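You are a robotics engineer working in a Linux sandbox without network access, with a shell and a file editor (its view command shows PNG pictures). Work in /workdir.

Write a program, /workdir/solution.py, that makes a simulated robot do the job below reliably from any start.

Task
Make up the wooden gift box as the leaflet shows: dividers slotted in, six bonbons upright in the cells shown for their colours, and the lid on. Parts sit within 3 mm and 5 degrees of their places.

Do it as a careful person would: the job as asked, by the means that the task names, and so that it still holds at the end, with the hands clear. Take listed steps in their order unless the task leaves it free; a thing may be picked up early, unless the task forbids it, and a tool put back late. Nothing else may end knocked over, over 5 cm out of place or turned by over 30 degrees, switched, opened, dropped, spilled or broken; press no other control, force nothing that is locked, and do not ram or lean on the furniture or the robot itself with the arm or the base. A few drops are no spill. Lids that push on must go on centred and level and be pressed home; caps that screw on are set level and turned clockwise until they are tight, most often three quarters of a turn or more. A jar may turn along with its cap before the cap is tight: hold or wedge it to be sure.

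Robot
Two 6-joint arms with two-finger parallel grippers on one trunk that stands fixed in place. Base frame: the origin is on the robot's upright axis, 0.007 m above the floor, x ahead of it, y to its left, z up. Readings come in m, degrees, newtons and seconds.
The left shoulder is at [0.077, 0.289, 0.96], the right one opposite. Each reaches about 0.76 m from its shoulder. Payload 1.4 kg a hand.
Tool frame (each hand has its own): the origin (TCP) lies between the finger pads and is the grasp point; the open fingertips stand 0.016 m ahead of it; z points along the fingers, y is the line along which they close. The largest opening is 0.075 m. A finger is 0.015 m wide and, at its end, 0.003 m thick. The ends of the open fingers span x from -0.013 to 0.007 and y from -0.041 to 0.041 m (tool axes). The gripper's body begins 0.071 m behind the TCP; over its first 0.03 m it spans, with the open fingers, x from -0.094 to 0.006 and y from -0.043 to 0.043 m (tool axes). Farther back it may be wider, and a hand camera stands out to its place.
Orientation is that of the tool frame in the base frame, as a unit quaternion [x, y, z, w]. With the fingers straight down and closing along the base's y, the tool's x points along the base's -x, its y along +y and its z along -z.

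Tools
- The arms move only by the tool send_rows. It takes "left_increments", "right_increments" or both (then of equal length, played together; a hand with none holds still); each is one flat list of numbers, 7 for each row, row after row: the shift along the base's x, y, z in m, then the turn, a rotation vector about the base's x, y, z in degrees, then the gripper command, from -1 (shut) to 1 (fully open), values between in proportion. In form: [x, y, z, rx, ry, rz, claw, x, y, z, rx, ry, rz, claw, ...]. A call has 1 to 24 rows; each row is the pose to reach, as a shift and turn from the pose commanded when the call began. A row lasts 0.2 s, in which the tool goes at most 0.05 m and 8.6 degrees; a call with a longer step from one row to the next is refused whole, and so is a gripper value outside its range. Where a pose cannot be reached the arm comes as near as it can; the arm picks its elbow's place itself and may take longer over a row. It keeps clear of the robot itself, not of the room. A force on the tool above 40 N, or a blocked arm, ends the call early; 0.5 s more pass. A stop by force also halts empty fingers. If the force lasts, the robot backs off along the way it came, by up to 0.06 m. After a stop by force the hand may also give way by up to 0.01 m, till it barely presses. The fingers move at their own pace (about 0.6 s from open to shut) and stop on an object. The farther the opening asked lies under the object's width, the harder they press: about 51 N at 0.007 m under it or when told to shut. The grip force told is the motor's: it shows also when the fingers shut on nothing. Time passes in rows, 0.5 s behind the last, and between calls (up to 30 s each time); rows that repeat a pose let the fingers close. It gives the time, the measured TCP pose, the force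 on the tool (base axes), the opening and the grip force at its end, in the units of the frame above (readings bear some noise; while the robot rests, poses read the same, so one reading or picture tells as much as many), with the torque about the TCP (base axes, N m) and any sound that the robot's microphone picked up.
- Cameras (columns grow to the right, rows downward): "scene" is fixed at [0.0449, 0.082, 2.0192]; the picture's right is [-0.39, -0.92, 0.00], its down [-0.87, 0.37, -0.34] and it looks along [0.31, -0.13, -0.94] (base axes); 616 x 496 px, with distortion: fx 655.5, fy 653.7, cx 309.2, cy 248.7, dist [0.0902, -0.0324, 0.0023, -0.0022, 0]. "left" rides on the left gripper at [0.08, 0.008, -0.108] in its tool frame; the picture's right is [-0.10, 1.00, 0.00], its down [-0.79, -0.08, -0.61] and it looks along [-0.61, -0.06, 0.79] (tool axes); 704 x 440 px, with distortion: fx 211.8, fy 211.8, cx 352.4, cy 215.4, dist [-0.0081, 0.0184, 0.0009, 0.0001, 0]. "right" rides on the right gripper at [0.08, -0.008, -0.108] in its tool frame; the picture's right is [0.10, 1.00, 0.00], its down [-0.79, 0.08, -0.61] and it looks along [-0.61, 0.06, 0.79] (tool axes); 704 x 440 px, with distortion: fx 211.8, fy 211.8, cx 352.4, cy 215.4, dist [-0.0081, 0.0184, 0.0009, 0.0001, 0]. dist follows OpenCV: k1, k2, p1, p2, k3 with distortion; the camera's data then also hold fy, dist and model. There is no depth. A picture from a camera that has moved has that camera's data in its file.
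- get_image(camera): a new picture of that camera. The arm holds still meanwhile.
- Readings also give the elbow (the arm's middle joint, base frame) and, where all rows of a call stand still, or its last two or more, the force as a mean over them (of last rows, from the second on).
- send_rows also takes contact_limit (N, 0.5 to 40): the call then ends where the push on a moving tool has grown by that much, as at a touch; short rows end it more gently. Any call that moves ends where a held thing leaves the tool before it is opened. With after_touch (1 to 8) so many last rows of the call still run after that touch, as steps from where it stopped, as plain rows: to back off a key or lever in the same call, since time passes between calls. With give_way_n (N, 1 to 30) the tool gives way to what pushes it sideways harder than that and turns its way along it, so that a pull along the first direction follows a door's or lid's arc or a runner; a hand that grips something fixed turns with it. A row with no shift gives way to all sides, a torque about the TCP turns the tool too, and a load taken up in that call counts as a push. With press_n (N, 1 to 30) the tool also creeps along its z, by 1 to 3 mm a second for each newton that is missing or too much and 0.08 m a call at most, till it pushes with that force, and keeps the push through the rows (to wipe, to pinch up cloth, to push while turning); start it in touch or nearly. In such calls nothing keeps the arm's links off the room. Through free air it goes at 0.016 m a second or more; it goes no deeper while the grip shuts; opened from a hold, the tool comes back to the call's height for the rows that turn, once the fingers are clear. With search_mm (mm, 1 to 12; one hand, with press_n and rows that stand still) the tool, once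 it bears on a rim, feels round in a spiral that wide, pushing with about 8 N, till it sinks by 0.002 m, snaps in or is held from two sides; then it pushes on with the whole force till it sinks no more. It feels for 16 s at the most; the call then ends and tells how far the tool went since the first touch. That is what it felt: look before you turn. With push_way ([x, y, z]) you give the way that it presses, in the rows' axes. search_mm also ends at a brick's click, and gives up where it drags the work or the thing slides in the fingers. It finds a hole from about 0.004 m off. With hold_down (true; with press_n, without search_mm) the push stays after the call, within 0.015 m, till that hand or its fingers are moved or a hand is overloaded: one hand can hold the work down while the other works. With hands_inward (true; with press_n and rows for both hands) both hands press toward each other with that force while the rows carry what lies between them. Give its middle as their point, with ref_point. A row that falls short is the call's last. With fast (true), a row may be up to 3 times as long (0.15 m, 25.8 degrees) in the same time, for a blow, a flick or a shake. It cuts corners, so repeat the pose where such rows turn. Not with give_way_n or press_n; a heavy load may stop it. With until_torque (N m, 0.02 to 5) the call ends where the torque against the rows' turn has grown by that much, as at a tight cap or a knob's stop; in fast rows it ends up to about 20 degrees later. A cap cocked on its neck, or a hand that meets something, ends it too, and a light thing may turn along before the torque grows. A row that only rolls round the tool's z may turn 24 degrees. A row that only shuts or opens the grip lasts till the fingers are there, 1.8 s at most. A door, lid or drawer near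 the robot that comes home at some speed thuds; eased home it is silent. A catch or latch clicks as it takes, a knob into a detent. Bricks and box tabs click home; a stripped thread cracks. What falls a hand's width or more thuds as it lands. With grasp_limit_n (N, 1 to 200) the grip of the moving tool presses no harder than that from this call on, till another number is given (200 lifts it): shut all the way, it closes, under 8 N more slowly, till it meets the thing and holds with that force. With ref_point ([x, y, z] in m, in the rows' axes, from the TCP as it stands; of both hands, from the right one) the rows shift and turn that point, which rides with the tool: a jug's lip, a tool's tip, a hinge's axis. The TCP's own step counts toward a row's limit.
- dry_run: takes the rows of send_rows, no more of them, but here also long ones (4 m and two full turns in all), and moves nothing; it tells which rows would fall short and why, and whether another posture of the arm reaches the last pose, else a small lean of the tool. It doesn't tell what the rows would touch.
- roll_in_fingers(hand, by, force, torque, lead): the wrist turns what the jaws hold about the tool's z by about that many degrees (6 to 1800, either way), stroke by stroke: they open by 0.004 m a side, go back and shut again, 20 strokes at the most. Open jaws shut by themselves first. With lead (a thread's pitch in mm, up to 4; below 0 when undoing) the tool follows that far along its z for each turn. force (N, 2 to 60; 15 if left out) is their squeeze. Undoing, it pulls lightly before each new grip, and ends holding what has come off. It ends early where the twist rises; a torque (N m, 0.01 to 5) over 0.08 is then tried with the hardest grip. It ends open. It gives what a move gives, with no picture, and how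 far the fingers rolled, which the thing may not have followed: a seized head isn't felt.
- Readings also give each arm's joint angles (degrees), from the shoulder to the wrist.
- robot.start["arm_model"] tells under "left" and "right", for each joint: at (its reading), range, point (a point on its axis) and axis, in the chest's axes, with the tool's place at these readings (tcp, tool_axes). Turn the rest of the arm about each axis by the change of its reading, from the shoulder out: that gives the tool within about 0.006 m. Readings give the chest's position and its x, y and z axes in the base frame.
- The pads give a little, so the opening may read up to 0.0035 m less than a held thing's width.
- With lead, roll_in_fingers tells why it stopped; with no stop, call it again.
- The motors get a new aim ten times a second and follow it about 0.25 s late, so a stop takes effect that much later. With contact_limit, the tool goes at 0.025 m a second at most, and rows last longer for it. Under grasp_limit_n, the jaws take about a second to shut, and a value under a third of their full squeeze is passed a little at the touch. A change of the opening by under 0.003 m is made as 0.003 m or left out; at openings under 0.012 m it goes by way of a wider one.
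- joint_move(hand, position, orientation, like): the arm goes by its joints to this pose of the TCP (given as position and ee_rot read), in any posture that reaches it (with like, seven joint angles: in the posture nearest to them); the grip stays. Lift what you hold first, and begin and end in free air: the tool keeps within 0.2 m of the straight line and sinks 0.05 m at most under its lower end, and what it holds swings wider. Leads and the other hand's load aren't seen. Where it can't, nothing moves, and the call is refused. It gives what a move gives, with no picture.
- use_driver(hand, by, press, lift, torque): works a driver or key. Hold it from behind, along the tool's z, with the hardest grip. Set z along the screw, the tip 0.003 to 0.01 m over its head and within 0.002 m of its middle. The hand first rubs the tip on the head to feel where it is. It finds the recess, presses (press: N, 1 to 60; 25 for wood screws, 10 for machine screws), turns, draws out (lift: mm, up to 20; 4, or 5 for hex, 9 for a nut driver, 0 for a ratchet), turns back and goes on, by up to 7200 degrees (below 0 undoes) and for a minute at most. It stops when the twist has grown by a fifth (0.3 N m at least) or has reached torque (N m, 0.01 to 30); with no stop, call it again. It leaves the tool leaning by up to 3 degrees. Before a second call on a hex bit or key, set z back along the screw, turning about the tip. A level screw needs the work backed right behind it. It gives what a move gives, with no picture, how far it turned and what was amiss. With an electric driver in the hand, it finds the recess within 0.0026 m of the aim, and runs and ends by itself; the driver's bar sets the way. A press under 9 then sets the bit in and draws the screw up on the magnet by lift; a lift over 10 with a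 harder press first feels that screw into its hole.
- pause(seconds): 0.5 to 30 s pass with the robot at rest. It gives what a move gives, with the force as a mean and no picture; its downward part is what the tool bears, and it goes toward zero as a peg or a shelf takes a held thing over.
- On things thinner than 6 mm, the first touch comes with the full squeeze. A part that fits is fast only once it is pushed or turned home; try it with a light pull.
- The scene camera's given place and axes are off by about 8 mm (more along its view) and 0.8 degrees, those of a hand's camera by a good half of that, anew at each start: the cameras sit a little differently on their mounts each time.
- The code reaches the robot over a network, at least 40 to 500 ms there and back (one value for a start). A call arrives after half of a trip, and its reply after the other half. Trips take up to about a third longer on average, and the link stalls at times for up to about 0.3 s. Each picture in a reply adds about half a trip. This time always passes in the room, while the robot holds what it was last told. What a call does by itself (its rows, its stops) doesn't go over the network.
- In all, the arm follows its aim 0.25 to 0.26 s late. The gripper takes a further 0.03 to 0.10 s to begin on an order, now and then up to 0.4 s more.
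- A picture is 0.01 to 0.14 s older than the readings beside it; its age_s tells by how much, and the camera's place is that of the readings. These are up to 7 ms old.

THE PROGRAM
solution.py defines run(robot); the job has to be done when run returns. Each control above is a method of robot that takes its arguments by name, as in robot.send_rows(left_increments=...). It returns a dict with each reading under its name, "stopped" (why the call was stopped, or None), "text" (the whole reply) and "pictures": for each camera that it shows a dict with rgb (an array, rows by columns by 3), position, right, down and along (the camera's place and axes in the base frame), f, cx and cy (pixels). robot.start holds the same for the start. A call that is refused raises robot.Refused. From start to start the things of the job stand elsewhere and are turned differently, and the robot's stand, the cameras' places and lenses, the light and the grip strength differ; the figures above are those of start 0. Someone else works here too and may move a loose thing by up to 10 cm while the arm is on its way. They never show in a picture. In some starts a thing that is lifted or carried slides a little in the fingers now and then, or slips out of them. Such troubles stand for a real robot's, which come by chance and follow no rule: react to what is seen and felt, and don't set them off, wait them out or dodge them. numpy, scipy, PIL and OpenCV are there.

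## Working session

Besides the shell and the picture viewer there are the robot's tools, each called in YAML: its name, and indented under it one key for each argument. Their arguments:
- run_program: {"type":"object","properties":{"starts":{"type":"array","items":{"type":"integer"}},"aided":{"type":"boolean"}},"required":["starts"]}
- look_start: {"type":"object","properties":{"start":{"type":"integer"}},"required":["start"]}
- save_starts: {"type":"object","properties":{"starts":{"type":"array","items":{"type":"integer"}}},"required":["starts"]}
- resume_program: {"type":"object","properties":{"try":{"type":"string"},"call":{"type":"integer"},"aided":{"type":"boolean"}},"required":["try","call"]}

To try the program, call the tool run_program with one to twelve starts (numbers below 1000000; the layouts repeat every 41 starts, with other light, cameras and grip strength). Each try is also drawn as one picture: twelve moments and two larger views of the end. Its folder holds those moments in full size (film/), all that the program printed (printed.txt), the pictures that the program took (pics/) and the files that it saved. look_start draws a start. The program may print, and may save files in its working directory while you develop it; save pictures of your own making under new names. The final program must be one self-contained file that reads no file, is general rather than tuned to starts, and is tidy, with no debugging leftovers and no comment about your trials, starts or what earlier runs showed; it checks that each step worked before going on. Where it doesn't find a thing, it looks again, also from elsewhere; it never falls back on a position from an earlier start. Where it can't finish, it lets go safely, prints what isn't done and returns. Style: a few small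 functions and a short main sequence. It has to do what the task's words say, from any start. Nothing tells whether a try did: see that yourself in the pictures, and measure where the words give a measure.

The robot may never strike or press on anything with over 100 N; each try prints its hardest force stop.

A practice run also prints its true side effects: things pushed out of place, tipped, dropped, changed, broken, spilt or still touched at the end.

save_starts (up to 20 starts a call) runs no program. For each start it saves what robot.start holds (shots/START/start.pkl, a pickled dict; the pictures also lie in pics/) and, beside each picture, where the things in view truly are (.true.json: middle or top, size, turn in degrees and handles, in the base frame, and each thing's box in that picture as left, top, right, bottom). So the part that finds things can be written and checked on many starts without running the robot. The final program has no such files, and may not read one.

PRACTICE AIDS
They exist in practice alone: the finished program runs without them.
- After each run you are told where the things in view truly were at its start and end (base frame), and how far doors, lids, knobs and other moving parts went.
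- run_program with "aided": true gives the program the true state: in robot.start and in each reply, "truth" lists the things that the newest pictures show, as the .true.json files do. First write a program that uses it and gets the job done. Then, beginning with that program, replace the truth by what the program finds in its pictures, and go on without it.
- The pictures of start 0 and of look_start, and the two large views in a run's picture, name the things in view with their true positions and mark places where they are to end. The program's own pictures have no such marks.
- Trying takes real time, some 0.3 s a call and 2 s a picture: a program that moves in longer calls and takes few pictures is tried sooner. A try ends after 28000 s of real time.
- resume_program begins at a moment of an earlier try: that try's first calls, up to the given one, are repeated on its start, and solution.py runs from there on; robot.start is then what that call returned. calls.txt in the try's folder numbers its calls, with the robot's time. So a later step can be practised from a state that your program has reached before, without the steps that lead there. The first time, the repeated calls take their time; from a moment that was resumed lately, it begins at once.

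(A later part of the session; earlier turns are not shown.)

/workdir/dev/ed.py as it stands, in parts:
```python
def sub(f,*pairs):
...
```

```bash
cd /workdir && cat src/c_vision.py src/d_arm.py
```

```text
# ------------------------------------------------------------------------------------ seeing


def camera_pose(picture):
    axes = np.c_[picture["right"], picture["down"], picture["along"]]
    return pose(np.array(picture["position"]) * 1000, Rotation.from_matrix(axes).as_matrix())


def blurred(image, sigma):
    return cv2.GaussianBlur(image, (0, 0), sigma)


def sample(image, pixels, method=cv2.INTER_LINEAR):
    """The image's values at these places; zero outside it."""
    flat = pixels.reshape(-1, pixels.shape[-2], 2).astype(np.float32)
    parts = [cv2.remap(image, flat[i:i + 30000], None, method) for i in range(0, len(flat), 30000)]
    return np.concatenate(parts).reshape(pixels.shape[:-1] + image.shape[2:])


def tones_of(rgb):
    red, green, blue = cv2.split(np.log(blurred(np.float32(rgb), 1) + 12))
    return np.dstack([(red + green) / 2, red - green, green - blue])


def table_tone(pictures):
    """How this camera shows the green table top; other colours are measured against it."""
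    some = np.vstack([tones_of(picture["rgb"])[::3, ::3].reshape(-1, 3) for picture in pictures])
    some = some[(some[:, 0] > 3.7) & (some[:, 2] > -0.1) & (some[:, 2] < 0.5)]
    return np.median(some[some[:, 1] < np.percentile(some[:, 1], 4) + 0.14], 0)


class View:
    """A picture, the pose of its camera, and which of its pixels nothing known covers."""

    def __init__(self, picture, camera, cast=0):
        self.picture, self.camera, self.cast = picture, camera, cast
        self.rgb = picture["rgb"].astype(np.float32)
        red, green, blue = cv2.split(self.rgb + 12)
        self.layers = np.dstack([self.rgb, 50 * np.log(2 * red / (green + blue))])
        self.clear = np.zeros(self.rgb.shape[:2], np.float32)
        self.clear[4:-4, 4:-4] = 1
        self.colour_maps = {}

    def pixels(self, frames, points):
        seen = moved(inv(self.camera) @ frames, points)
        depth = np.maximum(seen[..., 2], 1)
        x, y = np.clip(seen[..., 0] / depth, -4, 4), np.clip(seen[..., 1] / depth, -4, 4)
        lens, r = self.picture, x * x + y * y
        k1, k2, p1, p2, k3 = lens.get("dist", np.zeros(5))
        within = np.minimum(r, 4)
        gain = 1 + within * (k1 + within * (k2 + within * k3))
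        u = x * gain + 2 * p1 * x * y + p2 * (r + 2 * x * x)
        v = y * gain + 2 * p2 * x * y + p1 * (r + 2 * y * y)
        return np.stack([u * lens["f"] + lens["cx"], v * lens.get("fy", lens["f"]) + lens["cy"]], -1)

    def eye(self, frame):
        return (inv(frame) @ self.camera)[:3, 3]

    def without(self, frame, hulls):
        """This view, less what these convex pieces of a thing at that pose hide."""
        view = copy(self)
        view.clear, view.colour_maps = self.clear.copy(), {}
        for points in hulls:
            polygon = cv2.convexHull(self.pixels(frame, points).round().astype(np.int32))
            cv2.fillConvexPoly(view.clear, polygon, 0)
            cv2.polylines(view.clear, [polygon], True, 0, 4)
        return view

    def shows(self, pixels):
        return sample(self.clear, pixels) > 0.9

    @cached_property
    def tones(self):
        return np.minimum(tones_of(self.rgb) - self.cast, np.float32([9, 1.5, 1.2]))

    def colour(self, name):
        """From 1 where a pixel has this colour to -1 where it has not; 0 where it is covered."""
        if name not in self.colour_maps:
            middle, spread = np.float32(COLOURS[name])
            distance = (((self.tones - middle) / spread) ** 2).sum(2)
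            self.colour_maps[name] = (2 / (1 + distance ** 3) - 1) * self.clear
        return self.colour_maps[name]

    @cached_property
    def edge_field(self):
        """Strength and direction of the picture's edges, as products of the gradient."""
        smooth = blurred(self.layers, 0.8)
        dx, dy = cv2.Sobel(smooth, -1, 1, 0) / 8, cv2.Sobel(smooth, -1, 0, 1) / 8
        field = np.dstack([(dx * dx).sum(2), 2 * (dx * dy).sum(2), (dy * dy).sum(2)])
        return field / (field[..., :1] + field[..., 2:] + 100)

    def project(self, shape, frame):
        """The shape's visible outline: points, their pixels, and the normals in the picture."""
        points, ways = shape.outline(self.eye(frame))
        pixels = self.pixels(frame, points)
        run = self.pixels(frame, points + ways) - pixels
        normals = run[:, ::-1] * [1, -1] / (norm(run, axis=1, keepdims=True) + 1e-9)
        shown = self.shows(pixels)
        if shown.sum() < max(12, len(shown) / 6):
            raise Trouble("too little of it is in view")
        return points[shown], pixels[shown], normals[shown]

    def edges_near(self, pixels, normals, reach):
        """How far along each normal the likeliest edge lies, and how strong it is."""
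        steps = np.arange(-reach - 1.5, reach + 1.6, 0.5)
        lines = pixels[:, None] + steps[:, None] * normals[:, None]
        beside = (normals[:, ::-1] * [1, -1])[:, None]
        profile = sum(sample(self.layers, lines + k * beside, cv2.INTER_CUBIC) for k in (-1, 0, 1)) / 3
        slope = norm(profile[:, 2:] - profile[:, :-2], axis=2)
        before, here, after, steps = slope[:, :-2], slope[:, 1:-1], slope[:, 2:], steps[2:-2]
        peaks = here * ((here >= before) & (here > after) & self.shows(lines[:, 2:-2]))
        best = np.arange(len(peaks)), (peaks * np.exp(-(steps / reach) ** 2)).argmax(1)
        bend = np.minimum(before[best] - 2 * here[best] + after[best], -1e-3)
        return steps[best[1]] + np.clip((before[best] - after[best]) / bend, -1, 1) / 4, peaks[best]


def colour_score(view, shape, frames):
    """How well the colours suit the shape at each of these poses, from -1 to 1."""
    total = sum(weight * sample(view.colour(colour), view.pixels(frames, points)).mean(-1)
                for colour, points, weight in shape.spots)
    return total / sum(abs(weight) for _, _, weight in shape.spots)


def colour_share(view, shape, frame):
    """The share of the shape's visible surface that has its main colour."""
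    colour, points, _ = shape.spots[0]
    pixels = view.pixels(frame, points)
    return (sample(view.colour(colour), pixels) > 0).sum() / max(view.shows(pixels).sum(), 1)


def fit(view, shape, guess, freedom, reaches=(5, 3, 2, 1.5), pivot=np.eye(4)):
    """Pull the shape's outline onto the picture's edges: its pose and the share that matches.

    The freedom tells how far it may lie from the guess, along and about the pivot's axes.
    """
    def frames(offsets):
        return guess @ pivot @ displaced(offsets) @ inv(pivot)

    offsets, stiffness = np.zeros(6), 1 / np.square(freedom, dtype=float)
    for reach in reaches:
        points, pixels, normals = view.project(shape, frames(offsets))
        gaps, strength = view.edges_near(pixels, normals, reach)
        nudged = view.pixels(frames(offsets + 0.01 * np.eye(6)), points)
        slopes = ((nudged - pixels) * normals).sum(2).T / 0.01
        trust, step = np.clip((strength - 4) / 25, 0, 1), np.zeros(6)
        for scale in (reach / 2, reach / 3, reach / 4, reach / 5):
            weights = trust / (1 + ((gaps - slopes @ step) / scale) ** 2) * 4
            step = np.linalg.solve(slopes.T * weights @ slopes + np.diag(stiffness),
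                                   slopes.T * weights @ gaps - stiffness * offsets)
        offsets += step
    return frames(offsets), np.mean((abs(gaps - slopes @ step) < 0.7) & (strength > 6))


def home_in(view, shape, guess):
    """The pose near the guess that colours and edges support best, found on ever finer grids."""
    turning = len(shape.headings) > 1
    for step, count in ((6, 4), (2, 2)):
        points, _, normals = view.project(shape, guess)
        points, (nx, ny) = points[::2], normals[::2].T
        eye = view.eye(guess)
        pixel = norm(eye) / view.picture["f"]
        across = np.arange(-count, count + 1) * step * min(pixel, 1.0)
        turns = np.arange(-2, 3) * step / 2 if turning else [0]
        offsets = grid(across, across, np.array([-1, 0, 1]) * step * 0.008, [0], [0], turns)
        offsets[:, :3] = offsets[:, :3] * [1, 1, 0] + offsets[:, 2:3] * eye
        frames = guess @ displaced(offsets)
        field = blurred(view.edge_field * view.clear[..., None], step / 2 / max(pixel, 1))
        field = sample(field, view.pixels(frames, points))
        edges = (field * np.c_[nx * nx, nx * ny, ny * ny]).sum(2).mean(1)
        guess = frames[(2 * edges + colour_score(view, shape, frames)).argmax()]
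    return guess


def sweep(view, shape, rest):
    """The likeliest poses of the shape anywhere on the table, lying as `rest` does."""
    ahead, aside = np.arange(150, 820, 7), np.arange(-520, 620, 7)
    places = grid(ahead, aside, [0])
    colour, points, _ = shape.spots[0]
    pixels = view.pixels(shift(z=moved(rest, points)[:, 2].mean()), places)
    near = cv2.dilate(view.colour(colour), np.ones((3, 3)))
    hits = np.uint8(sample(near, pixels.reshape(len(ahead), len(aside), 2)) > 0)
    size = 2 * int(norm(points[:, :2], axis=1).min() / 7) + 1
    places = places[cv2.dilate(hits, np.ones((size, size))).ravel() > 0]
    if not len(places):
        return []
    frames = np.concatenate([pose(places) @ turn(z=angle) @ rest for angle in shape.headings])
    scores = np.concatenate([colour_score(view, shape, frames[i:i + 4000])
                             for i in range(0, len(frames), 4000)])
    found = []
    while len(found) < 3 and scores.max() > 0.25:
        found.append(frames[scores.argmax()])
        apart = norm(frames[:, :2, 3] - found[-1][:2, 3], axis=1)
        scores[(apart < 20) & (frames[:, :3, 0] @ found[-1][:3, 0] > 0.8)] = -1
    return found


def best_match(view, shape, guesses, freedom):
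    """The best pose that any of the guesses leads to and its quality; no pose if none is sound."""
    def starts(guess):
        yield guess
        guess = home_in(view, shape, guess)
        yield guess
        if isinstance(shape, Solid) and best_quality > 0:
            ways = np.array([(1, 0, 0), (0, 1, 0), unit(view.eye(guess))])
            yield from guess @ pose(np.vstack([7 * ways, -7 * ways]))

    best, best_quality = None, 0
    for guess in guesses:
        with suppress(Trouble):
            for start in starts(guess):
                frame, quality = fit(view, shape, start, freedom)
                sound = abs(frame[2, 3] - guess[2, 3]) < 3 * freedom[2] + 0.02 * norm(view.eye(guess))
                sound &= lean(inv(guess) @ frame) < 4 + 2 * freedom[3]
                sound &= colour_share(view, shape, frame) > 0.4 or quality > 0.8 and isinstance(shape, Solid)
                if sound and quality > max(best_quality + 0.02, 0.55):
                    best, best_quality = frame, quality
                if best_quality > 0.92:
                    return best, best_quality
    return best, best_quality


def find_mount(pictures, listed, opening):
    """Where the camera truly sits on its hand, from the dark fingers in its pictures."""
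    view = View({**pictures[0], "rgb": np.max([p["rgb"] for p in pictures], 0)}, listed)
    chains = [finger_corners(opening, side)[::side] for side in (-1, 1)]
    fingers = Solid([[(0, 0, 90), (1, 1, 91)]], [e for c in chains for e in zip(c, c[1:])], [])
    fingers.points, fingers.ways = along(fingers.edges, least=10)
    points, _, normals = view.project(fingers, np.eye(4))
    frames = pose(grid(*[np.arange(-13.5, 14, 1.5)] * 3))
    pixels, light = view.pixels(frames, points), np.log(blurred(view.rgb[..., 1], 1) + 10)
    contrast = sample(light, pixels + 2 * normals) - sample(light, pixels - 2 * normals)
    guess = frames[np.minimum(contrast, 0.6).mean(1).argmax()]
    tool, quality = fit(view, fingers, guess, (5, 5, 5, 0.3, 0.3, 0.3), (3, 2, 1.5))
    if quality < 0.7:
        raise Trouble("a hand's camera does not show its fingers clearly")
    return inv(tool) @ listed


# -------------------------------------------------------------------------------------- arms

UP = np.array([0.0, 0, 1])
DOWN = turn(y=180)


def hand_pose(x, y, z, yaw=0, tilt=0):
    """The tool pose whose fingertips reach down to this point, turned and leaning back."""
    height = z + 6 * abs(np.sin(np.radians(tilt)))
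    return shift(x, y, height) @ turn(z=yaw) @ turn(y=-tilt) @ DOWN @ shift(z=-TIP)


def posture(side, tools):
    """A point on each of the arm's six joint axes, and those axes, at these tool poses."""
    x, z = tools[..., :3, 0], tools[..., :3, 2]
    wrist = tools[..., :3, 3] - 43.8 * x - 166.2 * z
    foot = np.broadcast_to([60.0, 300 * side, 960], wrist.shape)
    out = unit((wrist - foot) * [1, 1, 0])
    across = np.cross(UP, out)
    down = unit(z - dot(z, across) * across)
    shoulder, cuff = foot + 20 * out, wrist - 74 * down
    way = unit(cuff - shoulder)
    span = dot(cuff - shoulder, way)
    ahead = np.minimum((span ** 2 + 264 ** 2 - 252.2 ** 2) / (2 * span), 264)
    elbow = shoulder + ahead * way + np.sqrt(264 ** 2 - ahead ** 2) * np.cross(way, across)
    return ([foot, shoulder, elbow, cuff, wrist, wrist],
            [np.cross(out, across), across, across, across, np.cross(down, across), z])


def slack(side, tools):
    """How far these tool poses lie inside the arm's limits, in mm or degrees."""
    (_, shoulder, elbow, cuff, _, _), (_, across, _, _, _, z) = posture(side, tools)
    down = unit(z - dot(z, across) * across)
    bend = np.arccos(np.clip(dot(unit(cuff - elbow), down), -1, 1))
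    roll = np.arctan2(dot(tools[..., :3, 0], across), dot(tools[..., :3, 1], across))
    camera = moved(tools, [(80, 0, -108)])[..., 0]
    return np.concatenate([510 - norm(cuff - shoulder, axis=-1, keepdims=True), camera - 180,
                           99 - np.degrees(bend), 112 - abs(np.degrees(roll))], -1).min(-1)


def skewing(side, tools, errors):
    """The motion of the tool that these errors of the joints' angles make."""
    motion = np.eye(4)
    for point, axis, error in zip(*posture(side, tools), errors):
        motion = motion @ displaced(np.concatenate([point, axis * error], -1)) @ pose(-point)
    return motion


def eased(count):
    return (1 - np.cos(np.linspace(0, np.pi, int(np.ceil(count * np.pi / 2)) + 2)[1:])) / 2


def straight(start, end, step):
    """Poses from start to end, setting off and arriving gently, at most `step` apart."""
    change = offsets_of(inv(start) @ end)
    shares = eased(max(norm(change[:3]) / step, norm(change[3:]) / min(step / 2, 7)))
    return list(start @ displaced(shares[:, None] * change))


def swing(side, start, end):
    """Poses from start to end that turn the hand the way round that its wrist allows."""
    def values(tool):
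        across = posture(side, tool)[1][1]
        facing = np.degrees(np.arctan2(-across[0], across[1]))
        yaw, *rest = Rotation.from_matrix((tool @ DOWN)[:3, :3]).as_euler("ZYX", degrees=True)
        return np.r_[tool[:3, 3], facing + wrapped(yaw - facing), rest]

    change = values(end) - values(start)
    rows = values(start) + eased(max(norm(change[:3]) / 40, abs(change[3:]).sum() / 7))[:, None] * change
    return list(pose(rows[:, :3], Rotation.from_euler("ZYX", rows[:, 3:], degrees=True).as_matrix()) @ DOWN)


class Hand:
    """One arm with its gripper and camera."""

    def __init__(self, robot, name, side):
        self.robot, self.name, self.side = robot, name, side
        self.errors, self.cast, self.claw = np.zeros(6), 0, 1.0
        self.held, self.hold, self.grasp = None, None, None
        self.note(robot.start)
        self.command, self.sag = self.reading, np.zeros(3)
        self.mount = inv(self.reading) @ camera_pose(robot.start["pictures"][name])

    def note(self, reply):
        axes = Rotation.from_quat(reply[self.name + "_ee_rot"]).as_matrix()
        self.reading = pose(np.array(reply[self.name + "_position"]) * 1000, axes)
        self.opening = reply[self.name + "_gripper_width"] * 1000
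        self.squeeze = reply[self.name + "_grip_force"]

    @property
    def tool(self):
        return skewing(self.side, self.reading, self.errors) @ self.reading

    def follow(self, path, **limits):
        """Take the tool through these poses, allowing for the joints' errors and their sag."""
        aims = path = np.array(path)
        for _ in range(4):
            aims = inv(skewing(self.side, aims, self.errors)) @ path
        for some in np.array_split(pose(-self.sag) @ aims, (len(aims) + 23) // 24):
            turns = Rotation.from_matrix((some @ inv(self.command))[:, :3, :3]).as_rotvec(degrees=True)
            rows = np.c_[(some - self.command)[:, :3, 3] / 1000, turns, [self.claw] * len(some)]
            reply = self.robot.send_rows(**{self.name + "_increments": rows.ravel().tolist()}, **limits)
            self.note(reply)
            self.command = self.reading if reply["stopped"] or "out of reach" in reply["text"] else some[-1]
            if reply["stopped"]:
                raise Trouble(f"the {self.name} hand was stopped: {reply['stopped']}")
        self.allow_for_lag(0.2)

    def allow_for_lag(self, share):
        self.sag += share * np.clip((self.reading - self.command)[:3, 3] - self.sag, -5, 5)

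    def glide(self, *targets, step=10, sway=0, **limits):
        """Go straight from target to target, swaying this far to either side on the way."""
        stops = [self.tool, *targets]
        path = [tool for start, end in zip(stops, targets) for tool in straight(start, end, step)]
        path = [tool @ shift(y=sway * np.sin((len(path) - i) * np.pi / 4)) for i, tool in enumerate(path)]
        self.follow(path + stops[-1:], **limits)

    def press(self, force):
        """Push straight down with about this many newtons, and ease off again."""
        with suppress(Trouble):
            self.glide(shift(z=-20) @ self.tool, step=2, contact_limit=force)
        self.glide(shift(z=-2) @ self.tool)

    def travel(self, target, height):
        """Go to the target, with the tool no lower than this height on the way across."""
        start, end = (shift(z=max(0, height - p[2, 3])) @ p for p in (self.tool, target))
        self.follow(straight(self.tool, start, 15) + swing(self.side, start, end)
                    + straight(end, target, 15) + [target])

    def grip(self, opening, force=200):
        self.claw = min(opening / 37.5 - 1, 1)
        rows = {self.name + "_increments": [0, 0, 0, 0, 0, 0, self.claw] * 3}
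        self.note(self.robot.send_rows(**rows, grasp_limit_n=force))

    def close_on(self, thing):
        """Shut the fingers; on a bonbon, both their force and their travel are limited."""
        self.grip(*((self.hold.width - 2.7, 5) if thing.round else (0, 200)))

    def is_gripping(self):
        return self.squeeze > 1.5 and abs(self.opening + 0.9 - self.hold.width) < 1 + self.hold.width / 10

    def view(self, picture, reading):
        tool = skewing(self.side, reading, self.errors) @ reading
        return View(picture, tool @ self.mount, self.cast).without(tool, gripper_hulls(self.opening))

    def look(self):
        return self.view(self.robot.get_image(camera=self.name)["pictures"][self.name], self.reading)
```

```bash
cd /workdir && cat src/e_things.py src/f_bench.py
```

```text
# ------------------------------------------------------------------------------------ things

Hold = namedtuple("Hold", "spot tool width cost")
Plan = namedtuple("Plan", "hand facing hold way")


class Thing:
    """A thing of the job: where it was last seen, how to hold it, and its seat in the box."""

    def __init__(self, name, shape, holds=(), seat=None, insert=None):
        self.name, self.shape, self.holds, self.seat = name, shape, holds, seat
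        self.insert, self.round = insert, isinstance(shape, Dome)
        self.home, self.offset = None, np.eye(4)    # what it stands in, and its pose there
        self.lost, self.done = True, False

    @property
    def pose(self):
        return self.home.pose @ self.offset if self.home else self.offset

    def place(self, frame, home=None):
        self.home, self.offset, self.lost = home, inv(home.pose) @ frame if home else frame, False


def holds(place, yaw, width, best_tilt, tilts, cost=0):
    return [Hold(pose(place) @ shift(z=4) @ turn(z=yaw), hand_pose(*place, yaw, tilt), width,
                 cost + ((tilt - best_tilt) / 10) ** 2) for tilt in tilts]


def strain(hand, tools):
    """A cost that grows as these poses, and the way down to them, near the arm's limits."""
    room = np.minimum(slack(hand.side, tools), slack(hand.side, shift(z=45) @ tools))
    return np.where(room > 0, np.maximum(1 - room / 20, 0) ** 2 * 2, np.inf)


def cramped(thing, hold, way):
    """Whether fingers that lean this far would meet the wall beside a bonbon's cell."""
    return thing.round and lean(hold.tool @ DOWN) > 26 and thing.seat[:2, 3] @ way[:2, 0] < -1


def plans(hands, thing, seats):
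    """All ways to take the thing to these seats, each with its costs."""
    facings = [turn(z=angle) for angle in range(0, 360, 15 if thing.round and not thing.home else 180)]
    in_hand = [(hand, hand.hold) for hand in hands if hand.held is thing]
    for hand, hold in in_hand or product([hand for hand in hands if not hand.held], thing.holds):
        tools = thing.pose @ facings @ hold.tool
        costs = strain(hand, tools) + hold.cost + [abs(heading(tool)) / 200 for tool in tools]
        cost = 0 if in_hand else costs.min()
        for way in [turn(z=angle) for angle in range(0, 360, 90 if thing.round else 180)]:
            if cost < np.inf and not cramped(thing, hold, way):
                tools = seats @ way @ hold.tool
                yield (cost + strain(hand, tools) - slack(hand.side, tools) / 500,
                       Plan(hand, facings[costs.argmin()], hold, way))


def best_plan(hands, thing, seat):
    cost, plan = min(plans(hands, thing, seat), key=lambda way: way[0], default=(np.inf, None))
    if cost == np.inf:
        raise Impossible(f"no hand can take the {thing.name} to its place")
    return plan


def least_costs(hands, thing, seats):
    return np.min([np.full(len(seats), 100.0)] + [cost for cost, _ in plans(hands, thing, seats)], 0)


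# ------------------------------------------------------------------------------ the work place

# Where the left hand looks over the table from (x, y, z, yaw, tilt); the right one mirrors them.
LOOKOUTS = [(320, 300, 930, -30, 5), (400, 200, 890, 25, 15), (440, 60, 890, -15, 20),
            (320, 40, 920, -45, 5), (290, 130, 920, 5, 0)]
PARKED = (300, 420, 930, 0, 5)
RESTING = (20, 20, 3, 0.7, 0.7, 10)
PATCHES = np.arange(150, 800, 5), np.arange(-450, 550, 5)


class Bench:
    """The hands, and what is known of the table and the things on it."""

    def __init__(self, robot, parts):
        self.hands = [Hand(robot, "left", 1), Hand(robot, "right", -1)]
        self.parts, self.table, self.bare, self.busy = parts, 740.0, None, None
        self.box = Thing("box", BOX, [hold for y in (-46.9, 46.9)
                                      for hold in holds((0, y, RIM - 12), 0, 7, 20, range(0, 46, 5))])
        self.rack = Thing("rack", None)
        for divider, slot in zip(parts, RACK_SLOTS):
            divider.place(slot, self.rack)
        self.shape_rack()

    def shape_rack(self):
        self.rack.shape = rack_shape([(p.shape, p.offset) for p in self.parts if p.home is self.rack])

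    def go(self, hand, target):
        """Take the hand to the target above everything on the table, with the other one aside."""
        for other in self.hands:
            if other is not hand and norm((other.tool - station(other, PARKED))[:3, 3]) > 40:
                other.travel(station(other, PARKED), self.table + 110)
        self.busy = hand
        hand.travel(target, self.table + (90 if hand.held is self.box else 76))

    def find(self, view, thing):
        """Note where the view shows the thing; tells whether it does."""
        if thing.home:
            if self.find(view, thing.home) and thing.home is self.rack:
                frame, _ = fit(view, thing.shape, thing.pose, (2, 0.3, 0.1, 6, 0.1, 0.3))
                thing.offset = thing.offset @ shift(x=(inv(thing.pose) @ frame)[0, 3])
            return not thing.home.lost
        guesses = [] if thing.lost else [levelled(thing.pose)]
        frame, quality = best_match(view, thing.shape, guesses, RESTING)
        if quality < 0.8:
            guesses += sweep(view, thing.shape, shift(z=self.table))
            frame, quality = best_match(view, thing.shape, guesses, RESTING)
        expected = quality > 0 and not thing.lost and norm((frame - thing.pose)[:3, 3]) < 25
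        thing.lost = quality < (0.6 if expected else 0.8)
        if not thing.lost:
            turned = heading(inv(frame) @ thing.pose)
            symmetry = 1 if thing.round else 360 if thing is self.rack else 180
            thing.place(frame @ turn(z=symmetry * round(turned / symmetry)))
        return not thing.lost

    def inside(self, view, thing, frame):
        """The view of a thing at this pose in the box, less what stands before it."""
        eye, spot = view.eye(self.box.pose), (inv(self.box.pose) @ frame)[:3, 3]
        walls = [] if thing.shape is LID else list(BOX.blocks[:4])
        hulls = []
        if thing.round:
            walls += [moved(part.seat, part.shape.blocks[0]) for part in self.parts[:3] if part.done]
            hulls += [moved(part.offset, part.shape.points) for part in self.parts if part.round
                      and part.home and norm(eye - part.offset[:3, 3]) < norm(eye - spot) - 10]
        for wall in walls:
            axis, middle = np.ptp(wall, axis=0).argmin(), wall.mean(0)
            if ((eye - middle) * np.sign(middle - spot))[axis] > -4:
                hulls.append(grid(*wall.T))
        return view.without(self.box.pose, hulls)


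def station(hand, values):
    return hand_pose(*np.multiply(values, [1, hand.side, 1, hand.side, 1]))


def calibrate(bench, sightings):
    """Find the joints' errors that make all views agree, with things level and on one table."""
    hands, things, readings, seen = map(np.array, zip(*sightings))
    flat = np.array([not thing.round for thing in things])

    def places(errors):
        frames = readings @ seen
        for hand, own in zip(bench.hands, errors.reshape(2, 6)):
            mine = hands == hand
            frames[mine] = skewing(hand.side, readings, own)[mine] @ frames[mine]
        return frames

    def disagreement(errors):
        frames = places(errors)
        apart = [frames[things == thing, :3, 3] - np.median(frames[things == thing, :3, 3], 0)
                 for thing in dict.fromkeys(things)]
        return np.r_[np.vstack(apart).ravel() / 2.5, np.degrees(frames[flat, :2, 2]).ravel() / 0.7,
                     (frames[flat, 2, 3] - np.median(frames[flat, 2, 3])) / 2,
                     errors / np.tile([1, 1.5, 1.5, 3, 3, 3], 2)]

    errors = least_squares(disagreement, np.zeros(12), loss="soft_l1").x
    for hand, own in zip(bench.hands, errors.reshape(2, 6)):
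        hand.errors = own
    frames = places(errors)
    bench.table = np.median(frames[flat, 2, 3])
    for thing in dict.fromkeys(things):
        own = frames[things == thing]
        thing.place(levelled(min(own, key=lambda frame: norm(own - frame, axis=(1, 2)).sum())))


def survey(bench):
    """Look over the table with both hands: find the things, the bare top and the arms' errors."""
    shots, sightings = [], []
    for hand in bench.hands:
        for lookout in LOOKOUTS:
            bench.go(hand, station(hand, lookout))
            shots.append((hand, hand.reading, hand.look().picture))
        pictures = [shot[2] for shot in shots if shot[0] is hand]
        hand.mount, hand.cast = find_mount(pictures, hand.mount, hand.opening), table_tone(pictures)
    loose = [bench.box, bench.rack] + [part for part in bench.parts if not part.home]
    for hand, reading, picture in shots:
        view = hand.view(picture, reading)
        for thing in loose:
            freedom = (20, 20, 12, 0.1, 0.1, 0.1) if thing.round else (20, 20, 12, 4, 4, 10)
            frame, quality = best_match(view, thing.shape, sweep(view, thing.shape, shift(z=bench.table)), freedom)
            if quality > (0.85 if thing.round else 0.75):
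                sightings.append((hand, thing, reading, hand.mount @ inv(view.camera) @ frame))
    if not any(sighting[1] is bench.box for sighting in sightings):
        raise Impossible("the box is nowhere to be seen")
    calibrate(bench, sightings)
    patches = grid(*PATCHES, [bench.table]).reshape(len(PATCHES[0]), -1, 3)
    views = [hand.view(picture, reading) for hand, reading, picture in shots]
    bench.bare = np.any([sample(v.colour("table"), v.pixels(np.eye(4), patches)) > 0.3 for v in views], 0)



def locate(bench, thing):
    """If the thing is not where it was last seen, look for it from one lookout after another."""
    thing = thing.home or thing
    for hand in sorted(bench.hands, key=lambda hand: norm((hand.tool - thing.pose)[:3, 3])):
        for lookout in LOOKOUTS[::-1]:
            if thing.lost and not hand.held:
                bench.go(hand, station(hand, lookout))
                bench.find(hand.look(), thing)
    if thing.lost:
        raise Impossible(f"the {thing.name} is nowhere to be seen")
```

```bash
cd /workdir && cat src/g_steps.py src/h_main.py dev/tail.py
```

```text
# ---------------------------------------------------------------------------------- handling

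ROUGHLY = (2.5, 2.5, 3, 3, 3, 3)
CLOSELY = (1.5, 1.3, 1.5, 2, 2, 1.5)
EXACTLY = (0.9, 0.9, 1.8, 2, 1.5, 0.8)


def check_grasp(hand, view):
    """See that the thing is still in the fingers, and note if it has slid in them."""
    if not hand.is_gripping():
        raise Trouble(f"the {hand.held.name} is not in the hand")
    shape, before = hand.held.shape, hand.tool @ hand.grasp
    with suppress(Trouble):
        freedom = (0.15, 0.2, 1, 0.5, 2, 0.5) * np.array([1, 1, 1, *[0.01 if hand.held.round else 1] * 3])
        frame, quality = fit(view, shape, before, freedom, pivot=hand.hold.spot)
        points, pixels, _ = view.project(shape, frame)
        if quality > 0.55 and norm(view.pixels(before, points) - pixels, axis=1).max() > 1:
            hand.grasp = inv(hand.tool) @ frame


def observe(bench, hand, goal):
    """Look at the goal, and at what the hand holds."""
    whole = view = hand.look()
    before, frame = goal.pose, hand.tool @ hand.grasp
    if hand.held:
        view = view.without(frame, hand.held.shape.hulls(view.eye(frame)))
    if not bench.find(view, goal) or norm(offsets_of(inv(before) @ goal.pose)) > 25:
        raise Trouble(f"the {goal.name} is not where it was")
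    if hand.held:
        check_grasp(hand, bench.inside(whole, hand.held, frame))
    return view


def steer(bench, hand, goal, offset, tolerance):
    """Bring what the hand holds, or is about to hold, to this offset from the goal."""
    for lenience in (1, 1, 1.2, 1.4, 1.7, 2, 2):
        hand.glide(goal.pose @ offset @ inv(hand.grasp))
        observe(bench, hand, goal)
        error = offsets_of(inv(goal.pose @ offset) @ hand.tool @ hand.grasp)
        if (abs(error) / tolerance).max() < lenience:
            return
        if error[2] > 5.5:
            break
        hand.allow_for_lag(0.6)
    raise Trouble(f"the hand does not come into line with the {goal.name}")


def lead(bench, hand, *offsets, step=5, sway=0):
    """Take the held part through these offsets from the box; nothing may hold it up."""
    hand.glide(*[bench.box.pose @ offset @ inv(hand.grasp) for offset in offsets], step=step, sway=sway)
    observe(bench, hand, bench.box)
    height = (inv(bench.box.pose) @ hand.tool @ hand.grasp)[2, 3]
    if height > max(offsets[-1][2, 3] + 4.5, hand.held.seat[2, 3] + 2.5):
        raise Trouble(f"the {hand.held.name} is caught")


def pick(bench, thing, plan):
    """Take hold of the thing as planned and lift it a little."""
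    hand, hold, boxed = plan.hand, plan.hold, thing.home is bench.box
    hand.hold, hand.grasp = hold, inv(hold.tool)
    above = shift(z=36 if boxed else 24) @ plan.facing @ hold.tool
    hand.grip(hold.width + (3 if boxed and thing.round else 16))
    bench.go(hand, thing.pose @ above)
    observe(bench, hand, thing)
    hand.glide(thing.pose @ above)
    steer(bench, hand, thing, plan.facing, CLOSELY)
    hand.close_on(thing)
    if not hand.is_gripping():
        hand.grip(hand.opening + 3)
        raise Trouble(f"the fingers have missed the {thing.name}")
    error = offsets_of(inv(hand.tool @ hand.grasp @ hold.spot) @ thing.pose @ plan.facing @ hold.spot)
    hand.grasp = hand.grasp @ hold.spot @ displaced(error * [1, 0, 1, 0, 1, 0]) @ inv(hold.spot)
    hand.held = thing
    thing.place(thing.pose)
    bench.shape_rack()
    hand.glide(shift(z=16) @ hand.tool, step=6)


def let_go(hand, gap):
    """Open the fingers by this much and draw them up."""
    hand.grip(hand.opening + gap, 5 if hand.held.round else 200)
    hand.held = None
    hand.glide(shift(z=45) @ hand.tool)


def slanted(seat, corner, inward, height, rise=0):
    """A pose over the seat in which one corner hangs lower than the next ones, by this rise."""
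    sides = np.sign([*corner, 0])
    x, y = (np.degrees(rise / 2 / reach) if reach else 0 for reach in corner)
    return seat @ pose(height * UP - inward * sides) @ turn(-y, x, about=(*corner, 0))


def square_up(bench, hand):
    """Stand the held divider on top of the rack, which straightens it, and see how it is held."""
    rack, shape, spot = bench.rack, hand.held.shape, hand.hold.spot
    locate(bench, rack)
    stand = max((shift(-26, 0, RACK_TOP) @ turn(z=angle) @ shift(x=-spot[0, 3]) for angle in (90, -90)),
                key=lambda stand: slack(hand.side, rack.pose @ stand @ hand.hold.tool))
    hand.grasp = inv(hand.hold.tool)
    bench.go(hand, rack.pose @ shift(z=25) @ stand @ hand.hold.tool)
    steer(bench, hand, rack, shift(z=20) @ stand, ROUGHLY)
    hand.glide(rack.pose @ stand @ hand.hold.tool, step=4)
    hand.press(16)
    observe(bench, hand, rack)
    frame = levelled(inv(rack.pose) @ hand.tool @ inv(hand.hold.tool))
    frame = rack.pose @ shift(z=RACK_TOP - frame[2, 3]) @ frame
    view, slips = hand.look(), np.arange(-15, 15, 0.5)
    wood = sample(view.colour("slat"), view.pixels(frame, grid(slips + shape.blocks[0, 0, 0], [0], [0])))
    frame = frame @ shift(x=slips[np.cumsum(wood).argmin()])
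    hand.grasp = inv(hand.tool) @ fit(view, shape, frame, (2, 0.3, 0.1, 0.5, 0.1, 0.5), (3, 2, 1.5))[0]


def insert_long(bench, hand, seat):
    """Hook one end into its groove, draw it to the groove's back, and swing the other end in."""
    at = partial(slanted, shift(z=RIM - FLOOR) @ seat, (-LONG, 0))
    steer(bench, hand, bench.box, at(1.6, 5, 15), EXACTLY)
    lead(bench, hand, at(1.6, -10, 15), step=1, sway=2.5)
    lead(bench, hand, at(-5, -9, 15), step=2)
    lead(bench, hand, at(-6, -10, 0), step=0.9, sway=2.5)
    lead(bench, hand, shift(z=-2.5) @ seat)
    let_go(hand, 14)


def insert_short(bench, hand, seat):
    """Slip the divider between the walls end first, then set its notch over the long one's."""
    at = partial(slanted, shift(z=RIM - FLOOR) @ seat, (-SHORT, 0))
    steer(bench, hand, bench.box, at(5.5, 5, 12), ROUGHLY)
    lead(bench, hand, at(5.5, -6, 12), at(-3, -6, 12), at(-6, -8), step=4)
    steer(bench, hand, bench.box, shift(z=SLAT + 4) @ seat, (2, 0.9, 2.5, 2, 2, 1))
    lead(bench, hand, shift(z=10) @ seat, step=1.5, sway=2)
    lead(bench, hand, shift(z=-2.5) @ seat)
    let_go(hand, 14)


def insert_bonbon(bench, hand, seat):
    """Lower the bonbon into its cell, leaning off the wall so that the fingers have room to open."""
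    wall = np.sign(round(seat[:2, 3] @ seat[:2, 1]))
    bonbon, seat = hand.held, seat @ shift(y=0.6 * wall) @ turn(x=4 * wall)
    steer(bench, hand, bench.box, shift(z=22) @ seat, (2.5, 1.3, 3, 3, 3, 3))
    steer(bench, hand, bench.box, shift(z=5) @ seat, (0.7, 1.1, 2, 3, 3, 3))
    hand.glide(bench.box.pose @ shift(z=1) @ seat @ inv(hand.grasp), step=2)
    low = hand.tool
    let_go(hand, 2.5)
    if not bench.find(hand.look(), bench.box):
        hand.glide(low)
        hand.close_on(bonbon)
        hand.held = bonbon
        raise Trouble("the box has come up with the fingers")


def insert_lid(bench, hand, seat):
    """Dip one corner of the lid's plug into the box, draw it into the corner, and press it home."""
    at = partial(slanted, shift(z=PLUG) @ seat, (-64, -43))
    steer(bench, hand, bench.box, at(4, 7, 8), ROUGHLY)
    steer(bench, hand, bench.box, at(4, -3.5, 8), (2.5, 2.5, 1.2, 2, 2, 1))
    lead(bench, hand, at(-3, -4, 8), at(-5, -6), step=3)
    lead(bench, hand, shift(z=-3) @ seat)
    hand.press(20)
    let_go(hand, 16)


# ------------------------------------------------------------------------------------- steps

def best_place(bench):
    """The free place for the box from which the remaining parts are put in most easily."""
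    box = bench.box
    patches = grid(*PATCHES, [bench.table]).reshape(len(PATCHES[0]), -1, 3)
    under_box = (abs(moved(inv(box.pose), patches)[..., :2]) < (82, 60)).all(-1)
    free = np.uint8(bench.bare | under_box)
    for thing in [bench.rack] + [part for part in bench.parts if not part.home]:
        cells = (moved(thing.pose, thing.shape.points)[:, :2] - patches[0, 0, :2]) / 5
        cv2.fillConvexPoly(free, cv2.convexHull(cells[:, ::-1].round().astype(np.int32)), 0)
    room = 5 * cv2.distanceTransform(free, cv2.DIST_L2, 5)
    middles = patches[::2, ::2][room[::2, ::2] > 55]
    places = np.concatenate([pose(middles) @ turn(z=angle) for angle in range(0, 360, 15)])
    rims = moved(places, dots(ring(72, 50, 0)))[..., :2] - patches[0, 0, :2]
    gaps = sample(room, rims[..., ::-1] / 5).min(1)
    places, gaps = np.concatenate([[box.pose], places[gaps > 17]]), np.r_[99, gaps[gaps > 17]]
    costs = sum(least_costs(bench.hands, part, places @ part.seat) * (0.3 if part.round else 1)
                for part in bench.parts if not part.done)
    costs += np.maximum(35 - gaps, 0) / 4 + norm(places[:, :2, 3] - box.pose[:2, 3], axis=1) / 200
    carrying = least_costs(bench.hands, box, places)[1:]
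    costs[1:] += np.where(carrying < 100, 3 + carrying / 10, np.inf)
    return places[costs.argmin()] if costs.argmin() else None


def move_box(bench, place):
    """Carry the box by one of its walls to this place."""
    box = bench.box
    locate(bench, box)
    plan = best_plan(bench.hands, box, place)
    hand = plan.hand
    if not hand.held:
        pick(bench, box, plan)
        hand.grasp = hand.grasp @ inv(plan.facing)
        hand.hold = plan.hold._replace(spot=plan.facing @ plan.hold.spot, tool=plan.facing @ plan.hold.tool)
    place = place @ best_plan(bench.hands, box, place).way
    bench.go(hand, shift(z=14) @ place @ inv(hand.grasp))
    check_grasp(hand, hand.look())
    hand.glide(shift(z=-1) @ place @ inv(hand.grasp), step=3)
    box.place(place)
    let_go(hand, 14)
    observe(bench, hand, box)


def make_room(bench):
    """Set the box where the hands can fill it, unless it stands well enough."""
    for thing in [bench.box] + bench.parts:
        locate(bench, thing)
    place = best_place(bench)
    if place is not None:
        persist(move_box, bench, place)


def misfit(bench, part):
    """Look at a part in the box from above: how far it is from its seat, in mm or degrees."""
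    hand, box = bench.busy, bench.box
    locate(bench, box)
    bench.go(hand, shift(z=45 if part.shape is LID else 85) @ part.pose @ hand.hold.tool)
    view = hand.look() if part.shape is LID else observe(bench, hand, box)
    freedom = (3, 3, 0.1, 0.1, 0.1, 0.1) if part.round else (0.5, 0.5, 3, 1, 2, 1)
    frame, quality = best_match(bench.inside(view, part, part.pose), part.shape, [part.pose], freedom)
    if frame is None:
        part.place(part.pose)
        part.lost = True
        return np.inf
    error = offsets_of(inv(part.pose) @ frame)
    if part.round and abs(error[1]) > abs(error[0]):
        frame = frame @ turn(z=90)      # to be gripped from the sides where the fingers have room
    part.place(frame, box)
    return max(norm(error[:3]), norm(error[3:]))


def put_in(bench, part):
    """Fetch the part, unless a hand holds it already, set it into its seat and check it there."""
    locate(bench, bench.box)
    locate(bench, part)
    if least_costs(bench.hands, part, [bench.box.pose @ part.seat]) >= 100:
        make_room(bench)
    plan = best_plan(bench.hands, part, bench.box.pose @ part.seat)
    hand, seat = plan.hand, part.seat @ plan.way
    if not hand.held:
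        pick(bench, part, plan)
    elif part in bench.parts[:3]:
        square_up(bench, hand)
    bench.go(hand, bench.box.pose @ shift(z=RIM + 14 - seat[2, 3]) @ seat @ inv(hand.grasp))
    observe(bench, hand, bench.box)
    part.insert(bench, hand, seat)
    part.place(bench.box.pose @ seat, bench.box)


def back_off(bench):
    """Lift the hands clear of everything, and note if one has lost what it held."""
    for hand in bench.hands:
        with suppress(Trouble):
            if hand.tool[2, 3] < bench.table + 75:
                hand.glide(shift(z=bench.table + 80 - hand.tool[2, 3]) @ hand.tool, step=6)
        if hand.held:
            hand.close_on(hand.held)
            if not hand.is_gripping():
                hand.held.lost, hand.held = True, None


def persist(step, bench, *arguments):
    """Do the step, backing off and trying again when it goes wrong."""
    for _ in range(8):
        try:
            return step(bench, *arguments)
        except Trouble as trouble:
            print("Trying again:", trouble)
            back_off(bench)
    raise Impossible("a step went wrong too often")


def install(bench, part):
    """Put the part in, and take it up again for as long as it is not seen to sit well."""
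    for allowed in (2.2, 2.4, 2.6, 2.8, 3.0):
        persist(put_in, bench, part)
        part.done = persist(misfit, bench, part) < allowed
        if part.done:
            return
    raise Impossible(f"the {part.name} will not sit in its place")

# --------------------------------------------------------------------------------------- job

def leaflet():
    """The parts in the order and at the places that the leaflet shows."""
    tilts = range(10, 41, 5)
    parts = [Thing("long divider", divider_shape(LONG, (-CELL_X / 2, CELL_X / 2)),
                   holds((0, 0, 8.5), 0, 3, 18, range(0, 41, 5)), shift(z=FLOOR), insert_long)]
    parts += [Thing("short divider", divider_shape(SHORT), holds((15, 0, 8.5), 0, 3, 20, tilts),
                    shift(x, 0, FLOOR) @ turn(z=90), insert_short)
              for x in (-CELL_X / 2, CELL_X / 2)]
    for y, row in ((CELL_Y, ("green", "brown", "pink")), (-CELL_Y, ("orange", "white", "purple"))):
        parts += [Thing(colour + " bonbon", Dome(colour), holds((0, 0, 10), 0, 28.4, 18, tilts),
                        shift(x, y, FLOOR), insert_bonbon, squeeze=4)
                  for x, colour in zip((CELL_X, 0, -CELL_X), row)]
    grips = holds((0, 0, 16), 0, 13.2, 20, tilts) + holds((0, 0, 16), 90, 47.2, 20, range(10, 46, 5), cost=1)
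    return parts + [Thing("lid", LID, grips, shift(z=RIM - PLUG), insert_lid)]


def run(robot):
    bench = Bench(robot, leaflet())
    survey(bench)
    make_room(bench)
    for part in bench.parts:
        install(bench, part)


# ---- development only
import pickle as _pk, traceback as _tb, time as _time
np.set_printoptions(precision=1, suppress=True, linewidth=200)
REPLAY = False; _print = print; _out = []
def print(*a):
    _out.append(' '.join(str(x) for x in a))
    if REPLAY: _print(_out[-1])
    else: open('out.txt', 'a').write(_out[-1] + '\n')
class _Rec:
    def __init__(s, r): s.r = r; s.start = r.start; s.Refused = r.Refused; s.log = []; s.n = 0; s.truth = {}; s.t = 0
    def _do(s, name, kw):
        o = getattr(s.r, name)(**kw); s.n += 1
        c = dict(o)
        if c.get('pictures'): c['pictures'] = {k: {a: b for a, b in p.items() if a != 'rgb'} for k, p in c['pictures'].items()}
        s.log.append((name, kw, c)); s.t = o.get('t', s.t)
        if name == 'get_image': s.truth = o.get('truth', [])
        else:
            s.last = o; t = o['text']
            if o['stopped'] or 'reach' in t or 'sound' in t or 'heard' in t or 'thud' in t or 'click' in t: print('   #%d TEXT' % s.n, [l for l in t.split('\n') if not l.startswith(('left_', 'right_', 'chest', 't:'))])
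        return o
    def send_rows(s, **kw): return s._do('send_rows', kw)
    def get_image(s, **kw): return s._do('get_image', kw)
    def pause(s, **kw): return s._do('pause', kw)
_run = run
def run(robot):
    global REC
    REC = _Rec(robot); t0 = _time.process_time()
    try: _run(REC)
    except Exception: print(_tb.format_exc())
    print('END calls', REC.n, 'pics', sum(l[0] == 'get_image' for l in REC.log), 't', REC.t, 'cpu %.0f' % (_time.process_time() - t0))
    _print('\n'.join(l[-160:] for l in _out if l[:1] != ' ')[-120:])
    if not REPLAY: _pk.dump((robot.start, REC.log), open('log.pkl', 'wb'))
def _tp(t): return pose(np.array(t['centre']) * 1e3) @ turn(z=t['yaw'])
def _true(name, near):
    c = [t for t in REC.truth if name in t['name'] and (name != 'box' or t['name'] == 'wooden gift box')]
    return min(c, key=lambda t: norm(_tp(t)[:3, 3] - near[:3, 3])) if c else None
def _wrap(name, before=None, after=None):
    if name not in globals(): return
    f = globals()[name]
    def g(*a, **k):
        if before: before(*a, **k)
        r = f(*a, **k)
        if after: after(r, *a, **k)
        return r
    globals()[name] = g
_Q = {}
def _inbox(bench, thing, frame, seat=None):
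    b, p = _true('box', bench.box.pose), _true(thing.name, frame)
    if not (b and p): return ''
    B = _tp(b) @ shift(z=-20); B = B @ turn(z=180 * round(heading(inv(B) @ bench.box.pose) / 180))
    h = 12.5 if thing.round else 14 if thing.name == 'lid' else 9
    return 'T%s %s' % (moved(inv(B @ (_Q['seat'] if seat is None else seat)), [_tp(p)[:3, 3]])[0] - [0, 0, h], p['tilt'])
def _obs(r, bench, hand, goal, *a, **k):
    f = hand.tool @ hand.grasp
    q = lambda t: '%.2f' % max([x[1] for x in _Q.get(id(t.shape), [(0, 0)])])
    F = np.array(REC.last[hand.name + '_wrist_force']).round().astype(int)
    if hand.held and goal is bench.box:
        print('  #%d' % REC.n, offsets_of(inv(goal.pose @ _Q['seat']) @ f), _inbox(bench, hand.held, f), 'q', q(goal), q(hand.held), 'slid', offsets_of(inv(hand.hold.spot) @ hand.hold.tool @ hand.grasp @ hand.hold.spot)[[0, 2, 4]], 'F%d' % F[2], 'w%.1f' % hand.opening)
    else: print('  #%d' % REC.n, goal.name, offsets_of(inv(goal.pose @ _Q['facing']) @ f), 'q', q(goal), 'F', F, 'z %.1f' % (goal.pose[2, 3] - bench.table))
def _pick(bench, thing, plan):
    _Q.update(facing=plan.facing, hold=plan.hold.tool, seat=plan.way if thing.seat is None else thing.seat @ plan.way)
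    print(' PICK #%d' % REC.n, thing.name, plan.hand.name, 'at', thing.pose[:3, 3], 'tilt %.0f yaw %.0f' % (180 - lean(plan.hold.tool), heading(thing.pose @ plan.facing @ plan.hold.tool)), 'to yaw %.0f' % heading(bench.box.pose @ _Q['seat'] @ plan.hold.tool))
def _fit(r, view, shape, *a, **k):
    if _Q.get('view') is not view.picture:
        for key in [key for key in _Q if isinstance(key, int)]: del _Q[key]
    _Q['view'] = view.picture; _Q.setdefault(id(shape), []).append(r)
    if REPLAY and (not KEEP or view.picture['n'] in KEEP): FITS.setdefault(view.picture['n'], [view]).append((shape, *r))
FITS = {}; KEEP = set()
_wrap('observe', after=_obs); _wrap('pick', before=_pick); _wrap('fit', after=_fit)
_wrap('best_place', after=lambda r, b, *a: print(' PLACE', offsets_of(b.box.pose), '->', None if r is None else offsets_of(r)))
_wrap('survey', after=lambda r, b, *a: print(' SURVEY #%d table %.1f' % (REC.n, b.table), [h.errors for h in b.hands], 'missing', [p.name for p in b.parts if p.lost]))
def _bp(plan, hands, thing, seat): _Q.update(seat=plan.way if thing.seat is None else thing.seat @ plan.way)
_wrap('best_plan', after=_bp); _wrap('back_off', before=lambda *a: print(' BACK #%d' % REC.n))
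_wrap('misfit', before=lambda b, p: _Q.update(off=p.offset), after=lambda r, b, p: print(' SEAT #%d' % REC.n, p.name, '%.1f' % r, offsets_of(inv(b.box.pose @ _Q['off']) @ p.pose)[:3], _inbox(b, p, p.pose, _Q['off']), '%.2f' % max([x[1] for x in _Q.get(id(p.shape), [(0, 0)])])))
_wrap('square_up', after=lambda r, b, h: print(' SQUARED #%d' % REC.n, offsets_of(h.hold.tool @ h.grasp)))
```

```bash
cd /workdir/dev && cat ed.py mk.sh o && python3 - <<'E'
from ed import sub
sub('h', "insert_bonbon, squeeze=4)", "insert_bonbon)")
sub('b', "[(13.6, 0.3)] * (colour", "[(13.0, 0.3)] * (colour")
E
cd .. && sh dev/mk.sh
```

```text
def sub(f,*pairs):
    p='/workdir/'+(f if '/' in f else 'src/'+[x for x in __import__('os').listdir('/workdir/src') if x.startswith(f+'_')][0]);s=open(p).read()
    for a,b in zip(pairs[::2],pairs[1::2]):
        if isinstance(a,tuple):
            i=s.index(a[0]);j=s.index(a[1],i+1) if a[1] else len(s);s=s[:i]+b+s[j:]
        else:
            assert a in s,a
            s=s.replace(a,b)
    open(p,'w').write(s)
cd /workdir; cat src/*.py $1 dev/tail.py > solution.py; python3 -c "import solution"
#!/bin/sh
grep -v '^    [^#]\|^  File\|^$\|^Traceback' /workdir/runs/*$1/out.txt | sed 's/  */ /g; s/\[ /[/g; s/\. /.0 /g; s/ \]/]/g'
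```

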